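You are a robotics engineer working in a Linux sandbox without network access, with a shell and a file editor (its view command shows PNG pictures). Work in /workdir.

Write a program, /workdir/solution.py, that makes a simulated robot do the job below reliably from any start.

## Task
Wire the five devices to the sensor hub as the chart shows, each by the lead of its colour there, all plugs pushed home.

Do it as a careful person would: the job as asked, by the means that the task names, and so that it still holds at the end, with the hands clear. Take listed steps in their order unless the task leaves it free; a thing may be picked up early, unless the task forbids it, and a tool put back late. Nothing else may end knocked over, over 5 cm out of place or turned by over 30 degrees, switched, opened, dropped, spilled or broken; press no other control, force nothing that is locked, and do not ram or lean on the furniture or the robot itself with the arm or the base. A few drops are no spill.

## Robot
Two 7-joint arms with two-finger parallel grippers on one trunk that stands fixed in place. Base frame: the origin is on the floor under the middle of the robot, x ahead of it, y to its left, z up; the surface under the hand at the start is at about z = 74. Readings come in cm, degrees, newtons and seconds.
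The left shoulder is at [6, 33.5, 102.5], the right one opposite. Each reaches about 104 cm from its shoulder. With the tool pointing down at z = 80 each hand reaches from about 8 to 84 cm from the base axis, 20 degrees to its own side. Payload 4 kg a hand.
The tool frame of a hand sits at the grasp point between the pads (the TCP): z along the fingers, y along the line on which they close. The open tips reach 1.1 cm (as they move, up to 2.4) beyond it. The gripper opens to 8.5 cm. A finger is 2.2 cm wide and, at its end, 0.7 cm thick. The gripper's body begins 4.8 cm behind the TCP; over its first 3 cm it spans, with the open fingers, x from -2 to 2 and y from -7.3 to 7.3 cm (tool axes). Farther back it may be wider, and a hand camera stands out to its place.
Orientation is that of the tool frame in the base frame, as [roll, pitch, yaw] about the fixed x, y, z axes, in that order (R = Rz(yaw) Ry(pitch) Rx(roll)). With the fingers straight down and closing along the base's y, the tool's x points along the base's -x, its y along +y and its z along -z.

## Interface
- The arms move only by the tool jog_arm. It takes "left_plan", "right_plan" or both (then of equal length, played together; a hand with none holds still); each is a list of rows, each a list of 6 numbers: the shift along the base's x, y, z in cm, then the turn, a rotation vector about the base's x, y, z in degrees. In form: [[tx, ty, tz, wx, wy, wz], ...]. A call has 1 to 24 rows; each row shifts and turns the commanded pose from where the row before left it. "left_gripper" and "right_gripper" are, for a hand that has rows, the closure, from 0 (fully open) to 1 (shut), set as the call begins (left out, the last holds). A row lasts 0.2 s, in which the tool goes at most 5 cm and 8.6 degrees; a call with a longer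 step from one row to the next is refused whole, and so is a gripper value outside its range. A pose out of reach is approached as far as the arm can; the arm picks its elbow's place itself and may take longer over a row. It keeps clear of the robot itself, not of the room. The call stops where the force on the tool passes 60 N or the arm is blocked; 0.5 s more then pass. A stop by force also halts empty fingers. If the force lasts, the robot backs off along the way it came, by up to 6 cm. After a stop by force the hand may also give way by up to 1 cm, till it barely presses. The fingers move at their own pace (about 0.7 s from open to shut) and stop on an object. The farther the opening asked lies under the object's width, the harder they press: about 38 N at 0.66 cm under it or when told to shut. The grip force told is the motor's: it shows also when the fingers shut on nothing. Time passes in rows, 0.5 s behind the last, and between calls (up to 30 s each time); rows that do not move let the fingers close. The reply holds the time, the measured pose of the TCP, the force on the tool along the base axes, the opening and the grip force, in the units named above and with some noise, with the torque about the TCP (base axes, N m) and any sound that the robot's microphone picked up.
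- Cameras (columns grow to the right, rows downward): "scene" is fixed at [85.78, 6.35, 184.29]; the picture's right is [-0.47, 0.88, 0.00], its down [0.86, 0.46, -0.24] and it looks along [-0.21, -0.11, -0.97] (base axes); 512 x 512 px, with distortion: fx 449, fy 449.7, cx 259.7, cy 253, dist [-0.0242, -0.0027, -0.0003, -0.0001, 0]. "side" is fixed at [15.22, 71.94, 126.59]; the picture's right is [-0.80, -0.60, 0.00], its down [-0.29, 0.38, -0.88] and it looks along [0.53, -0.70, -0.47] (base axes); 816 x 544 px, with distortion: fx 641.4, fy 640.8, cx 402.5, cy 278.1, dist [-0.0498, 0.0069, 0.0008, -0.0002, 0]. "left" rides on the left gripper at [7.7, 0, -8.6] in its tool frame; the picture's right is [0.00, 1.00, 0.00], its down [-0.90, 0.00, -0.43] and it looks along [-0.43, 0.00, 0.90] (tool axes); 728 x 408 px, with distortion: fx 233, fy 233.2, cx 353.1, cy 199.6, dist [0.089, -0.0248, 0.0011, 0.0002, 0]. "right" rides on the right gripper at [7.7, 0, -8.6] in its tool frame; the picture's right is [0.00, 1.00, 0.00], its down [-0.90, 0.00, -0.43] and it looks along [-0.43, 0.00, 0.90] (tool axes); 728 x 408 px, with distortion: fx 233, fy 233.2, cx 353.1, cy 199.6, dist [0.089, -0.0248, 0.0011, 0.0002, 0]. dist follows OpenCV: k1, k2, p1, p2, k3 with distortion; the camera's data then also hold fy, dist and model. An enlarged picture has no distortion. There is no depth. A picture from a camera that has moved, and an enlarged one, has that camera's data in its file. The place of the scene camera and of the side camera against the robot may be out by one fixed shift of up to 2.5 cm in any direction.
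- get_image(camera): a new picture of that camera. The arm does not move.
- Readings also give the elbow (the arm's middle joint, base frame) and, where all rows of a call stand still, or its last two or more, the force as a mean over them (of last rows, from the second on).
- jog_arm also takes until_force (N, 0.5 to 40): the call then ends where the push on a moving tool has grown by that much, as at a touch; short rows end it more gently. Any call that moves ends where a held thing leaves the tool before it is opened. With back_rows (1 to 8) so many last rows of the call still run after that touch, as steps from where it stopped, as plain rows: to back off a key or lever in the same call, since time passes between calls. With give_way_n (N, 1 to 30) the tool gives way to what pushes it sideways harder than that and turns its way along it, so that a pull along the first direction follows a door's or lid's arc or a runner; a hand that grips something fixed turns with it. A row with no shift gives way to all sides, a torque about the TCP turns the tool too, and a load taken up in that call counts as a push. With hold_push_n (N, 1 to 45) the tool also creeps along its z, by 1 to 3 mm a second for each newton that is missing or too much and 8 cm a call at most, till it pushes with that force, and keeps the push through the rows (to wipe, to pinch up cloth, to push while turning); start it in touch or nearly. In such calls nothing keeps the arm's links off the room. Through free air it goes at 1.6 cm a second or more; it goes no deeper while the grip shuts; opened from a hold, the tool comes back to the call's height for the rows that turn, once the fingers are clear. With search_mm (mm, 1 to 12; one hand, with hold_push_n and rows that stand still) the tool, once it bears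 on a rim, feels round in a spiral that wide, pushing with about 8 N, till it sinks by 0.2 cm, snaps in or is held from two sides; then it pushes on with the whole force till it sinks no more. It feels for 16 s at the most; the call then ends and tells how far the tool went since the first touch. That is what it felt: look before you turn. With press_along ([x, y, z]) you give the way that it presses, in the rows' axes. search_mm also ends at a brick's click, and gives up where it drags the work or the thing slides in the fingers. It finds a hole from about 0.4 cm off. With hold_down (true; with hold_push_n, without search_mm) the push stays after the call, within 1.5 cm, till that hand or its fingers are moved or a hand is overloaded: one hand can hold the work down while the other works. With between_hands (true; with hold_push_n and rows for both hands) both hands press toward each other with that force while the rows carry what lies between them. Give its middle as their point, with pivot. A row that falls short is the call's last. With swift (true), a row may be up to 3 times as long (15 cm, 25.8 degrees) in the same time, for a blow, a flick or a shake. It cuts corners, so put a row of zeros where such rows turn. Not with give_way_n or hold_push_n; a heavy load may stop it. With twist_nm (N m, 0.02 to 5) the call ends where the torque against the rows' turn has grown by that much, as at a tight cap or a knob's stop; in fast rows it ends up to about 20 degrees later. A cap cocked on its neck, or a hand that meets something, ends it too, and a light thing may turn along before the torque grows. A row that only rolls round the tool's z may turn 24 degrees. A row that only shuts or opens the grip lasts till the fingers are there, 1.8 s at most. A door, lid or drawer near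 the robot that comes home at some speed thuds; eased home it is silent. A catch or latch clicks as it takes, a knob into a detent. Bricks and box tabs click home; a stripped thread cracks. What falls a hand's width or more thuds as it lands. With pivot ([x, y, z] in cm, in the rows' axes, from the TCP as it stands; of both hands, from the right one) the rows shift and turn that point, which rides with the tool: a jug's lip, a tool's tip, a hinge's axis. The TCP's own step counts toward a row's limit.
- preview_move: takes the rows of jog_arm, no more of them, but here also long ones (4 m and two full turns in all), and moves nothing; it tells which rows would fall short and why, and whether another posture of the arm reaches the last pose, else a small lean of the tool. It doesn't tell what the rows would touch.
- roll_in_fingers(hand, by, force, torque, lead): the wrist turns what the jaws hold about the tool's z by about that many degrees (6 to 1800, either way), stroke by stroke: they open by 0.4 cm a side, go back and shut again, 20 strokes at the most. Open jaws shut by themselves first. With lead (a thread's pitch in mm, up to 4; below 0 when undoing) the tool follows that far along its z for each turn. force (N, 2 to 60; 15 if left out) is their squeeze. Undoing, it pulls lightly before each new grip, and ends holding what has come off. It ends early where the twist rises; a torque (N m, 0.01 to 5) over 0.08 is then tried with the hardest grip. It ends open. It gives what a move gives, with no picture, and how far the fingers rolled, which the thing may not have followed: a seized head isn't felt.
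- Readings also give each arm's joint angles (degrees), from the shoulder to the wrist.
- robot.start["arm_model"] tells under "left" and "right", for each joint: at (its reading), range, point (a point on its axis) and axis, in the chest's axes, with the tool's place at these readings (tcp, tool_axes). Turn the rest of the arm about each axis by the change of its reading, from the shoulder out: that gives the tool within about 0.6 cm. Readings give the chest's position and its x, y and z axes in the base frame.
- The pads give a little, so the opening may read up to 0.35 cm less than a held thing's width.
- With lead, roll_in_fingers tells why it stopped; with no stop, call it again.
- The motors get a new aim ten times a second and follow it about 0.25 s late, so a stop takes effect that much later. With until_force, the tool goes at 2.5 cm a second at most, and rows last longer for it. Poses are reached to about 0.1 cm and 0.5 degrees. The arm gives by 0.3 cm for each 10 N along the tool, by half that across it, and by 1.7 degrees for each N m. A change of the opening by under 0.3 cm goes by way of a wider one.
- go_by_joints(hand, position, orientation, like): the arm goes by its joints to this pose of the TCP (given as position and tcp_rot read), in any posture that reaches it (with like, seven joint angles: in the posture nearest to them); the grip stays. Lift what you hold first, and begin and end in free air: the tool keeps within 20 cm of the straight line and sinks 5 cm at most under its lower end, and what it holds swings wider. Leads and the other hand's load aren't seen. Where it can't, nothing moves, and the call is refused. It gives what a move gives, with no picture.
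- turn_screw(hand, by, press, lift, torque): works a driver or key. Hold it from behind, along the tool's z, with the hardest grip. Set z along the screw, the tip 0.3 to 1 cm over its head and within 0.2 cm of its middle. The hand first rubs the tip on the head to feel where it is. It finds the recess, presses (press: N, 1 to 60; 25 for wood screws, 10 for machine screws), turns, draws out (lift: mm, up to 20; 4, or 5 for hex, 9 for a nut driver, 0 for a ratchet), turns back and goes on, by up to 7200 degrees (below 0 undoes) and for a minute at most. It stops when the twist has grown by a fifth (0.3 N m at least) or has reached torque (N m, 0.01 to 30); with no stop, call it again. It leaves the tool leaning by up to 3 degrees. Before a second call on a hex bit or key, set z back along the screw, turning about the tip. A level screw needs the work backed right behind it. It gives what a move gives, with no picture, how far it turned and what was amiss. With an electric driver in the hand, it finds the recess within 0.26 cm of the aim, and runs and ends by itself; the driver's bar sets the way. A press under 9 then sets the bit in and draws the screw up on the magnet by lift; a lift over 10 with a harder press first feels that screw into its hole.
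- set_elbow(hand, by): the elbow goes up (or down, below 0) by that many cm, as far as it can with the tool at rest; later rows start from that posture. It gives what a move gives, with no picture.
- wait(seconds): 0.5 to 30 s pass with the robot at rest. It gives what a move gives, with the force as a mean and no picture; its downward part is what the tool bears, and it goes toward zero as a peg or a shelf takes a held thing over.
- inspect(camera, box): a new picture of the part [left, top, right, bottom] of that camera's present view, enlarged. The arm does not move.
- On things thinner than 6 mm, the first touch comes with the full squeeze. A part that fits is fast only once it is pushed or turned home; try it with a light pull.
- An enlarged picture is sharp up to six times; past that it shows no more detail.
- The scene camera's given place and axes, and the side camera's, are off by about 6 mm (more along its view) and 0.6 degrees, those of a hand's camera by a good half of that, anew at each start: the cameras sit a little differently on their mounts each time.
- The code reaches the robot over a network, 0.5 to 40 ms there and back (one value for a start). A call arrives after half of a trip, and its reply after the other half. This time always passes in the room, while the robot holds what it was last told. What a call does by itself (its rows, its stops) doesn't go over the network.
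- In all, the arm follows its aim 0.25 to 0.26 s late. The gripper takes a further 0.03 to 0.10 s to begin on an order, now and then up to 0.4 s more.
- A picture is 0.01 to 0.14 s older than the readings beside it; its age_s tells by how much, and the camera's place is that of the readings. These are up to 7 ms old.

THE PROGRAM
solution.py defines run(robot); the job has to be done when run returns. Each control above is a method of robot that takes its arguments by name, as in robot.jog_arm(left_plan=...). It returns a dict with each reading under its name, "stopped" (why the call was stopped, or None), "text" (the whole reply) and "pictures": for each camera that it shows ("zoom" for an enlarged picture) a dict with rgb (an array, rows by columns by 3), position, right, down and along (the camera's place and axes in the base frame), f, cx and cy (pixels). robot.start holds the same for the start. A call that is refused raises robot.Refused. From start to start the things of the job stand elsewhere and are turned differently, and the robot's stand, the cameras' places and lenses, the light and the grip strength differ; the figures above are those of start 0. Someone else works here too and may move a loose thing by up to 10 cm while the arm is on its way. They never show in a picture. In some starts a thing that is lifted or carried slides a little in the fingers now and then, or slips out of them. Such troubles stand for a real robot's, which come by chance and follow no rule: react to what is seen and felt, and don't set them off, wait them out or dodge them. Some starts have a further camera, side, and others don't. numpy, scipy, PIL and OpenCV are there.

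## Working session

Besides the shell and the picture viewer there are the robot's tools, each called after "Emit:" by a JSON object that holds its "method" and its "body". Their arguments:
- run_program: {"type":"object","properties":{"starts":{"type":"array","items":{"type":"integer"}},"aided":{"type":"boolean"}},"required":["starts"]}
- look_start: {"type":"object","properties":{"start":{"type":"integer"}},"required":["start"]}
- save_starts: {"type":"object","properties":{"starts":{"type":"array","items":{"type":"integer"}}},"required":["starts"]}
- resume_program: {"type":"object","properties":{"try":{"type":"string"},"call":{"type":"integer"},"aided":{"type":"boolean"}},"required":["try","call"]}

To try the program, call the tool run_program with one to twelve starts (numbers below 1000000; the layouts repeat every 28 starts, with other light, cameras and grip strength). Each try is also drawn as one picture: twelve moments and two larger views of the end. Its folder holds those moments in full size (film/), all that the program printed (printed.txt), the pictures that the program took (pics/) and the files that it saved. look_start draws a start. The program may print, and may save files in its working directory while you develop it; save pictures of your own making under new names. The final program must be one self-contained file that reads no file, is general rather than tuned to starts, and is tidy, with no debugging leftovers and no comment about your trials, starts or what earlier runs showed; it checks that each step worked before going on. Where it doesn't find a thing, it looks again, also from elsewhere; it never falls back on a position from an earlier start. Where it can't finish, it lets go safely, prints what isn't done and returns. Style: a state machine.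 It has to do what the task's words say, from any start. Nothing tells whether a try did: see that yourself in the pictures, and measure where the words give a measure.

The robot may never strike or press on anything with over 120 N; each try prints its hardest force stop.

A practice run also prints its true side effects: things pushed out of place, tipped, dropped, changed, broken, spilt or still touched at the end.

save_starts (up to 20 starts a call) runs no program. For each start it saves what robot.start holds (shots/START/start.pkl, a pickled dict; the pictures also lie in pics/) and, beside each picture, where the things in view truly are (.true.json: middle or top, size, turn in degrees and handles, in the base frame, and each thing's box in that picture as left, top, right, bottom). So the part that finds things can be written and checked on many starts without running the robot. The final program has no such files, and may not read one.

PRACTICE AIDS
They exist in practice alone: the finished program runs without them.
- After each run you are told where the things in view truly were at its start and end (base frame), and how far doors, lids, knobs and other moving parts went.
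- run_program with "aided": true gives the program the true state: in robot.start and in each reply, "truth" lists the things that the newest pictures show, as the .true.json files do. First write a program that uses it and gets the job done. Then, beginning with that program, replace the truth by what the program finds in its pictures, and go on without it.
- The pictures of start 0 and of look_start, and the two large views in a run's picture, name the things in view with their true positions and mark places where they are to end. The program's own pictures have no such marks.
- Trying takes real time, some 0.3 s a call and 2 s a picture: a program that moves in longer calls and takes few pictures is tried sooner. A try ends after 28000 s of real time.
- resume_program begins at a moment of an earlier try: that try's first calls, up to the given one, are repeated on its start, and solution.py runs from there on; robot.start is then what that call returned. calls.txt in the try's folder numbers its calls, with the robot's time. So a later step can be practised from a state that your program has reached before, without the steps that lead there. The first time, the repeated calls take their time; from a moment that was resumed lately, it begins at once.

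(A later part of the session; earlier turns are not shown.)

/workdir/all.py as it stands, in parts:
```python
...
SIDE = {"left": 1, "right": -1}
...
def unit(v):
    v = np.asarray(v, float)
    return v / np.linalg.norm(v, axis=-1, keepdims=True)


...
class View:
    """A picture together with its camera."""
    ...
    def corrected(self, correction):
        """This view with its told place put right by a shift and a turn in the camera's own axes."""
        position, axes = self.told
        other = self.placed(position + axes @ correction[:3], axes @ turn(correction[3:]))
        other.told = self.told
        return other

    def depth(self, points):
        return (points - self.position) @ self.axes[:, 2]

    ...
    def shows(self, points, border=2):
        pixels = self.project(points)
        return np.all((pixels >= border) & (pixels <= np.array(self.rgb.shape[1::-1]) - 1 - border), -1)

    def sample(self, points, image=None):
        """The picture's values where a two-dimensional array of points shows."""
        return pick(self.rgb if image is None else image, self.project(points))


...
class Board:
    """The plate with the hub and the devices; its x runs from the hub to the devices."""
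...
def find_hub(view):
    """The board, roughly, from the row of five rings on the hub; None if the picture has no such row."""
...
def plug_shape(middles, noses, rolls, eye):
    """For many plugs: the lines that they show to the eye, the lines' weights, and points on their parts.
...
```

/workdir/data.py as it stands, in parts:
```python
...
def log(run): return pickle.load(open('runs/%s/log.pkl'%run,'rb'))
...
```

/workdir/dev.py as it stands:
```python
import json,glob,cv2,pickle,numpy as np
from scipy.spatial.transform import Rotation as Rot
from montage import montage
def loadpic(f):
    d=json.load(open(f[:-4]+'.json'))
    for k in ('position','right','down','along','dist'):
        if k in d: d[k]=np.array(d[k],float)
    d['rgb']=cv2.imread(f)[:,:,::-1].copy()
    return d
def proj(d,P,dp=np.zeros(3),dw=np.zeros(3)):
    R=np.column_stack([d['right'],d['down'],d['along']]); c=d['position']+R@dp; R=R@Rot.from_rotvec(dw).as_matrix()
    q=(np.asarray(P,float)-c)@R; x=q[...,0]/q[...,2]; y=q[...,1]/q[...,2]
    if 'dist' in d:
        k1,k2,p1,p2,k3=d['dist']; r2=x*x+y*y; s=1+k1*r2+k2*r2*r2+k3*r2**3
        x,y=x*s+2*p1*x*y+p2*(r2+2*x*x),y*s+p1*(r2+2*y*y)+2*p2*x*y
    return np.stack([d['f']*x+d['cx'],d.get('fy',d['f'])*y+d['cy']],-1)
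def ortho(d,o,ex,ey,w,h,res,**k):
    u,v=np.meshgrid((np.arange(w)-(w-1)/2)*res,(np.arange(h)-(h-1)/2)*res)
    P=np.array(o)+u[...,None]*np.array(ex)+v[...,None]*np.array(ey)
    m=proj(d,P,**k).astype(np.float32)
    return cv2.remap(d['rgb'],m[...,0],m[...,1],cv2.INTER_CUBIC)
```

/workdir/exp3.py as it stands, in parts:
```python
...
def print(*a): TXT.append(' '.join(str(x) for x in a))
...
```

View /workdir/v/a.png

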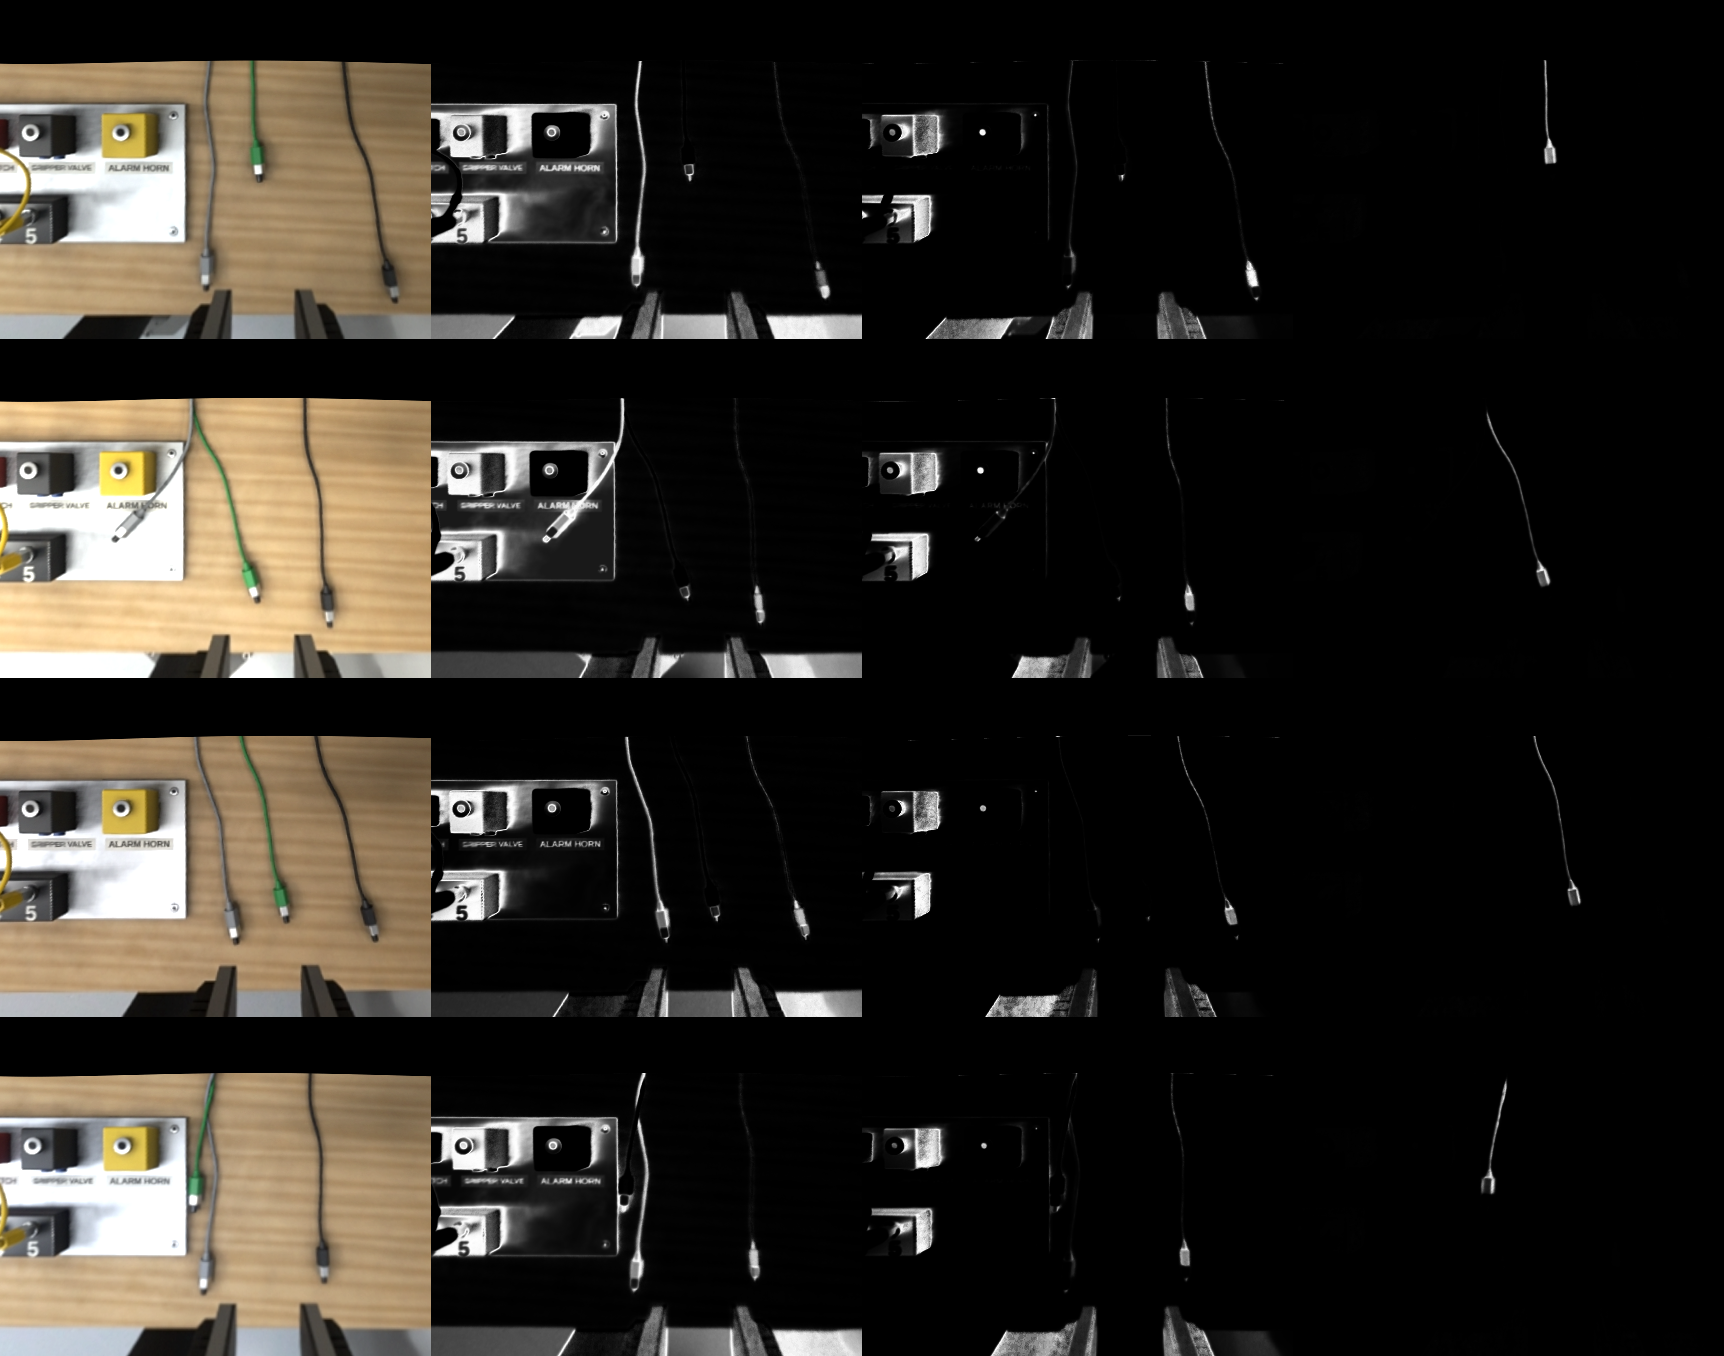

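```bash
cd /workdir && cat > t.py <<'E'
from data import *
S=pickle.load(open('samples.pkl','rb')); NAMES=['grey','black','yellow','green','orange']
rows={}
for s in S:
    v=View(s['pic']).corrected(s['corr']); cols,paper=s['all']; B=Board(*s['board'])
    if s['tag']=='hang' and s['op']>2:
        sd=SIDE[s['h']]; T=np.r_[47,.7*B.origin[1]+.75,118]; d=s['c']-T; rows.setdefault('H',[]).append([d[0],d[1]*sd,d[2],s['t']['tilt']])
    for col in('grey','black'):
        L=[t for t in s['truth'] if t['name']==col+' lead']
        for t in s['truth']:
            if t['name']!=col+' plug' or not L: continue
            c=np.array(t['centre'])
            if s['col']!=col and c[2]>76: continue
            if s['col']==col and s['tag'] not in('scan','hover') and np.linalg.norm(c-s['c'])>.1: continue
            cs=np.array(L[0]['corners']); r=cs[np.argmin(np.linalg.norm(cs-c,axis=1))]; n=unit(c-r)
            if not v.shows(np.array([c+3*n,c-3*n]),5).all() or v.fx/v.depth(c)<5.5 or np.linalg.norm((c-s['p'])[:2])>25: continue
            if s['tag'] in('offer','cage') and 2<s['op']<4.5: continue
            parts=plug_shape(c[None],n[None],np.zeros(1),v.position)[3]; px=v.sample(parts)[0].astype(float).mean(1)+3
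            rows.setdefault((s['tag'],col),[]).append([np.log(np.median(px[8:])/paper.mean()),np.log(np.median(px[8:])/np.median(px[:4])),np.log(np.percentile(px[8:],20)/paper.mean())])
H=np.array(rows.pop('H')); print(H.mean(0),H.min(0),H.max(0))
for k in sorted(rows): a=np.array(rows[k]); print(k,len(a),'vs paper',np.percentile(a[:,0],[0,50,100]),'vs pin',np.percentile(a[:,1],[0,50,100]),'p20',np.percentile(a[:,2],[0,50,100]))
print(np.log(cols.mean(1)/paper.mean()))
E
python3 t.py; sed -n '/^51 /,/^72 /p' runs/012_start0/log.txt | cut -c1-330; cat t_hub.py | head -20
```

```text
[  5.61  -5.65 -22.8    1.59] [  5.3   -6.14 -22.9    1.  ] [  5.9   -5.03 -22.6    3.  ]
('cage', 'black') 3 vs paper [-2.35 -2.03 -1.93] vs pin [-1.23 -0.15 -0.02] p20 [-2.62 -2.14 -2.12]
('cage', 'grey') 3 vs paper [-1.14 -1.09 -0.88] vs pin [0.64 0.78 0.94] p20 [-1.2  -1.11 -1.04]
('hang', 'black') 6 vs paper [-2.02 -1.77 -1.25] vs pin [-1.21 -0.65 -0.04] p20 [-2.22 -1.9  -1.62]
('hang', 'grey') 6 vs paper [-1.1  -0.97 -0.66] vs pin [-0.27  0.39  0.95] p20 [-1.12 -1.04 -0.69]
('hover', 'black') 8 vs paper [-2.19 -1.83 -1.25] vs pin [-0.75 -0.28  0.18] p20 [-2.23 -1.9  -1.46]
('hover', 'grey') 13 vs paper [-3.39 -0.82 -0.32] vs pin [-1.2   0.88  1.65] p20 [-3.54 -1.07 -0.88]
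('lying', 'black') 3 vs paper [-1.7  -1.65 -1.58] vs pin [-0.54 -0.26  0.03] p20 [-2.14 -1.67 -1.67]
('lying', 'grey') 4 vs paper [-0.8  -0.77 -0.11] vs pin [0.67 0.88 1.17] p20 [-0.97 -0.85 -0.7 ]
('lying2', 'black') 3 vs paper [-1.89 -1.77 -1.75] vs pin [-0.34 -0.3  -0.14] p20 [-2.31 -1.96 -1.83]
('lying2', 'grey') 4 vs paper [-0.88 -0.82 -0.19] vs pin [0.77 0.85 1.18] p20 [-1.18 -1.09 -0.82]
('offer', 'black') 3 vs paper [-1.93 -1.86 -1.73] vs pin [0.37 0.78 0.79] p20 [-2.28 -2.23 -2.12]
('offer', 'grey') 4 vs paper [-1.22 -1.17 -0.62] vs pin [1.12 1.42 1.7 ] p20 [-1.26 -1.21 -0.82]
('scan', 'black') 11 vs paper [-1.83 -1.69 -1.29] vs pin [-0.53 -0.39  0.07] p20 [-2.18 -1.75 -1.34]
('scan', 'grey') 14 vs paper [-0.64 -0.47 -0.31] vs pin [0.34 0.76 0.88] p20 [-1.2  -0.96 -0.65]
('seated', 'black') 6 vs paper [-2.29 -1.79 -1.64] vs pin [-1.42 -0.98 -0.24] p20 [-2.56 -1.98 -1.72]
('seated', 'grey') 6 vs paper [-1.16 -0.84 -0.53] vs pin [-0.05  0.43  0.6 ] p20 [-1.19 -1.02 -0.82]
[-0.46 -1.52 -0.4  -0.89 -0.68]
51 jog 52.9 (154) L [53.0, 8.96, 100.91] op 1.72 q [-20, 50, -95, 109, 85, 73, 100] ey 45 F [1, 0, 0] R [52.98, -11.01, 104.81] op 1.51 q [-16, 17, -58, 106, 45, 39, 129] ey -37 F [0, 0, 0] 
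52 jog 54.3 (158) L [60.92, -1.57, 98.59] op 1.72 q [-9, 62, -91, 90, 89, 67, 128] ey 40 F [0, 0, 0] R [53.05, -18.38, 98.43] op 1.51 q [-32, 19, -59, 118, 48, 22, 140] ey -41 F [-1, -1, 0] 
53 jog 56.0 (162) L [62.23, -2.02, 86.11] op 1.72 q [-7, 72, -81, 95, 103, 60, 119] ey 39 F [0, -1, 0] 
    true held [62.7 -2.4 84. ] 1 -36.0 rear [62.8 -2.4 86.6] off [-0.26  0.11 -0.4 ]
    tip [ 2.39 -0.06  4.32] theta 36.7
55 jog 57.0 (166) L [62.51, -2.01, 84.33] op 1.72 q [-8, 73, -80, 97, 108, 58, 116] ey 40 F [1, 0, 0] 
56 jog 57.8 (168) L [62.42, -2.08, 84.37] op 1.72 q [-7, 73, -79, 97, 108, 58, 115] ey 39 F [1, 0, 0] 
    true over [63.  -2.5 82.3] 1 -36.0 rear [62.9 -2.5 84.9] off [0.04 0.01 0.1 ]
58 jog 70.0 (194) L [62.21, -2.06, 82.67] op 1.72 q [-7, 73, -76, 99, 112, 56, 110] ey 39 F [2, 0, -2] ['the left tool went since the first touch: [-0.1, 0.08, -0.63]', 'heard: snap', 'stopped in row 4 (left hand): it sank and bears again, or is held from two sides; the commanded pose is now the measured one']
    depth [-0.13  0.02 -1.31]
59 jog 71.0 (196) L [62.21, -2.05, 82.78] op 2.53 q [-7, 73, -76, 99, 112, 56, 110] ey 39 F [0, 0, 0] 
60 jog 72.1 (198) L [59.19, 0.08, 87.36] op 2.53 q [-11, 67, -80, 104, 105, 58, 112] ey 41 F [0, 0, 0] 
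62 jog 73.3 (201) L [56.81, 1.67, 98.5] op 2.53 q [-15, 57, -91, 102, 89, 63, 121] ey 43 F [0, 0, 0] 
63 jog 74.9 (204) L [58.92, 23.56, 102.09] op 2.53 q [-32, 55, -95, 84, 65, 86, 139] ey 52 F [0, 1, -1] 
64 jog 76.2 (207) R [50.44, -11.16, 96.87] op 1.48 q [9, 16, -31, 118, 59, 27, 104] ey -32 F [0, 0, 1] 
65 jog 77.6 (211) R [52.4, -10.75, 85.86] op 1.48 q [19, 31, -19, 124, 107, 23, 56] ey -26 F [0, 0, 0] 
    true held [ 53.1 -10.6  83.2] 1 -79.0 rear [ 53.2 -10.7  85.8] off [ 0.14  0.31 -0.4 ]
    tip [2.62 0.02 4.83] theta 36.8
67 jog 78.6 (214) R [52.26, -11.22, 84.08] op 1.48 q [17, 34, -22, 126, 118, 29, 45] ey -26 F [-1, 1, 0] 
68 jog 79.4 (216) R [52.15, -11.02, 84.08] op 1.48 q [17, 34, -22, 126, 118, 29, 45] ey -26 F [0, 0, 0] 
    true over [ 53.  -10.9  81.5] 1 -79.0 rear [ 52.9 -10.9  84.1] off [0.04 0.01 0.1 ]
70 jog 86.0 (228) R [51.99, -11.01, 82.37] op 1.48 q [17, 38, -25, 128, 124, 35, 39] ey -26 F [0, 0, 0] ['the right tool went since the first touch: [-0.12, 0.02, -0.81]', 'heard: snap', 'stopped in row 4 (right hand): it sank and bears again, or is held from two sides; the commanded pose is now the measured one']
    depth [-0.07  0.   -1.35]
71 jog 86.9 (230) R [51.98, -11.01, 82.36] op 2.60 q [17, 38, -24, 128, 124, 35, 39] ey -26 F [0, 1, 0] 
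72 jog 88.0 (231) R [48.24, -11.66, 87.02] op 2.60 q [18, 27, -24, 131, 112, 28, 47] ey -27 F [1, 0, 0] 
from dev import *
import time
from base import pj
def flat(d,o,ex,ey,w,h,res):
    return ortho(d,o,ex,ey,w,h,res)
def find_hub(d):
    res=0.15; best=(-1,)
    g=ortho(d,[55,0,78.3],[1,0,0],[0,1,0],int(60/res),int(80/res),res).astype(np.float32).mean(2)
    u,v=np.meshgrid(np.arange(-20,21)*res,np.arange(-75,76)*res)
    for yaw in np.arange(-24,25,1.5):
        c,s=np.cos(np.radians(yaw)),np.sin(np.radians(yaw))
        u,v=np.meshgrid(np.arange(-40,41)*res,np.arange(-75,76)*res)
        a,b=c*u+s*v,-s*u+c*v
        r=np.hypot(a,(b+2.1)%4.2-2.1); m=(abs(b)<10.3)&(abs(a)<1.3)
        t=((r>0.45)&(r<0.95))*1.0; t=cv2.GaussianBlur(t,(0,0),0.8); t=(t-t[m].mean())*m
        m=m.astype(np.float32); n=m.sum()
        g2=np.sqrt(g)
        num=cv2.filter2D(g2,-1,t.astype(np.float32)); s1=cv2.filter2D(g2,-1,m); s2=cv2.filter2D(g2*g2,-1,m)
        sc=num/np.sqrt((s2-s1*s1/n+0.1*n)*(t*t).sum())
        i,j=np.unravel_index(sc.argmax(),sc.shape)
```

```bash
cd /workdir && python3 - <<'E'
from data import *
import json
st=pickle.load(open('shots/0/start.pkl','rb')); print(st['arm_model']['left']['range'],st['arm_model']['right']['range'],[k for k in st if k!='arm_model'])
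HUB=np.load('hubs.npy'); o0=np.array([52.96,-2.51,78.3]); P=[]
for k in range(28):
    st=pickle.load(open('shots/%d/start.pkl'%k,'rb')); o=o0+np.round((np.r_[HUB[k,1:3],78.3]-o0)/5)*5; r=[]
    for c in('scene','left','right'):
        b=find_hub(View(st['pictures'][c])); r.append(None if b is None else (*(b.origin-o)[:2].round(1).tolist(),float(b.yaw)))
    print(k,r,st['left_position'],st['right_position'])
E
```

```text
[[-175.0, 175.0], [-126.0, 126.0], [-175.0, 175.0], [2.0, 145.0], [-175.0, 175.0], [-117.0, 117.0], [-175.0, 175.0]] [[-175.0, 175.0], [-126.0, 126.0], [-175.0, 175.0], [2.0, 145.0], [-175.0, 175.0], [-117.0, 117.0], [-175.0, 175.0]] ['stopped', 'text', 't', 'left_position', 'left_tcp_rot', 'left_wrist_force', 'left_ft_torque', 'left_opening', 'left_grip_force', 'left_joint angles', 'left_elbow', 'right_position', 'right_tcp_rot', 'right_wrist_force', 'right_ft_torque', 'right_opening', 'right_grip_force', 'right_joint angles', 'right_elbow', 'chest position', 'chest axes', 'pictures']
0 [(-1.0, -2.1, 0.0), (-0.4, -0.2, 0.0), (-0.2, -0.0, 0.0)] [52.66, 13.33, 100.39] [47.15, -27.03, 105.98]
1 [(-1.2, -1.0, 0.0), (-0.2, 0.0, 0.0), (-0.3, -0.3, 0.0)] [52.81, 12.79, 99.63] [48.94, -40.23, 99.75]
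2 [(-2.5, -1.0, 0.0), (-0.4, -0.1, 0.0), (-0.5, -0.7, 0.0)] [48.28, 24.91, 103.85] [41.24, -20.31, 109.68]
3 [(-0.0, 1.5, 0.0), (0.1, -0.6, 0.0), (0.1, 0.1, 0.0)] [44.8, 10.28, 108.79] [46.64, -27.91, 104.85]
4 [(-1.0, -1.8, 0.0), (-0.1, 0.0, 0.0), (-0.6, -0.1, 0.0)] [42.56, 17.37, 106.4] [41.33, -20.17, 110.09]
5 [(0.5, 0.1, 0.0), (-0.1, 0.4, 0.0), (0.0, 0.2, 0.0)] [50.1, 21.09, 99.74] [46.8, -27.64, 100.97]
6 [(0.5, 0.9, 0.0), (0.0, 0.2, 0.0), (0.3, 0.0, 0.0)] [43.17, 15.82, 108.3] [42.6, -17.32, 106.71]
7 [(-1.0, 0.7, 0.0), (-0.4, 0.2, 0.0), (0.1, 0.5, 0.0)] [52.24, 14.95, 99.57] [42.58, -17.34, 109.03]
8 [None, (0.3, -0.2, 0.0), (0.1, 0.1, 0.0)] [44.38, 12.03, 105.87] [47.89, -25.67, 105.77]
9 [(0.5, 0.5, 0.0), (-0.3, 0.5, 0.0), (-2.4, -1.5, 0.0)] [41.64, 19.51, 109.87] [49.03, -23.46, 104.32]
10 [(2.2, -0.2, 0.0), (-0.2, -0.6, 0.0), (-0.2, -0.0, 0.0)] [45.23, 8.24, 108.88] [47.91, -25.68, 105.56]
11 [(-1.4, 0.1, 0.0), (-0.5, -0.4, 0.0), (-0.1, -0.2, 0.0)] [43.7, 14.24, 109.46] [48.11, -25.3, 107.24]
12 [(1.0, -1.2, 0.0), (-0.0, -0.2, 0.0), (-0.2, -0.3, 0.0)] [51.41, 17.67, 100.82] [53.01, -38.51, 101.84]
13 [(-0.4, 0.2, 0.0), (-0.5, 0.3, 0.0), (-0.4, -0.1, 0.0)] [43.4, 15.21, 108.0] [49.62, -22.12, 100.57]
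14 [(2.1, 1.0, 0.0), (0.1, -0.2, 0.0), (-0.6, -0.2, 0.0)] [44.23, 12.57, 103.79] [42.38, -17.86, 109.12]
15 [(-1.3, 1.0, 0.0), (-0.2, 0.4, 0.0), (-0.4, -0.2, 0.0)] [49.65, 22.09, 105.61] [44.24, -12.5, 108.88]
16 [(-0.6, 1.1, 0.0), (-0.2, 0.0, 0.0), (-0.2, 0.3, 0.0)] [51.14, 18.4, 101.32] [49.38, -22.65, 100.58]
17 [(-0.0, 1.0, 0.0), (-0.5, 0.4, 0.0), (0.3, -0.2, 0.0)] [52.51, 13.99, 101.84] [47.61, -26.18, 101.11]
18 [(-1.6, -1.0, 0.0), (0.2, 0.1, 0.0), (-0.4, -0.5, 0.0)] [51.35, 17.79, 99.64] [51.52, -26.4, 103.03]
19 [(0.9, 0.3, 0.0), (-0.6, -0.1, 0.0), (-0.1, -0.3, 0.0)] [51.48, 17.44, 103.91] [43.53, -14.84, 106.85]
20 [(0.5, -0.1, 0.0), (-0.2, -0.1, 0.0), (-0.1, -0.1, 0.0)] [44.56, 11.36, 110.23] [46.95, -27.37, 107.83]
21 [(-0.8, -1.4, 0.0), (0.1, 0.4, 0.0), (-0.2, -0.6, 0.0)] [44.24, 12.42, 107.32] [51.94, -35.15, 102.09]
22 [(0.0, -0.3, 0.0), (-0.4, -0.0, 0.0), (-0.1, 0.3, 0.0)] [51.05, 18.59, 100.96] [48.72, -24.1, 102.24]
23 [(0.2, -0.6, 0.0), (0.0, -0.3, 0.0), (-0.7, 0.0, 0.0)] [42.43, 17.74, 109.44] [50.4, -20.3, 101.92]
24 [(1.2, 0.4, 0.0), (0.2, 0.4, 0.0), (0.2, -0.2, 0.0)] [51.93, 15.98, 101.03] [48.99, -23.54, 99.88]
25 [None, (-0.2, 0.1, 0.0), (-0.4, -0.3, 0.0)] [44.3, 12.38, 103.88] [49.02, -23.5, 101.01]
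26 [(-0.2, 0.0, 0.0), (-0.0, 0.0, 0.0), (0.1, 0.8, 0.0)] [41.8, 19.15, 109.79] [43.64, -14.44, 106.5]
27 [None, (0.0, -0.0, 0.0), (-0.3, -0.0, 0.0)] [47.72, 26.01, 106.38] [42.79, -16.81, 109.41]
```

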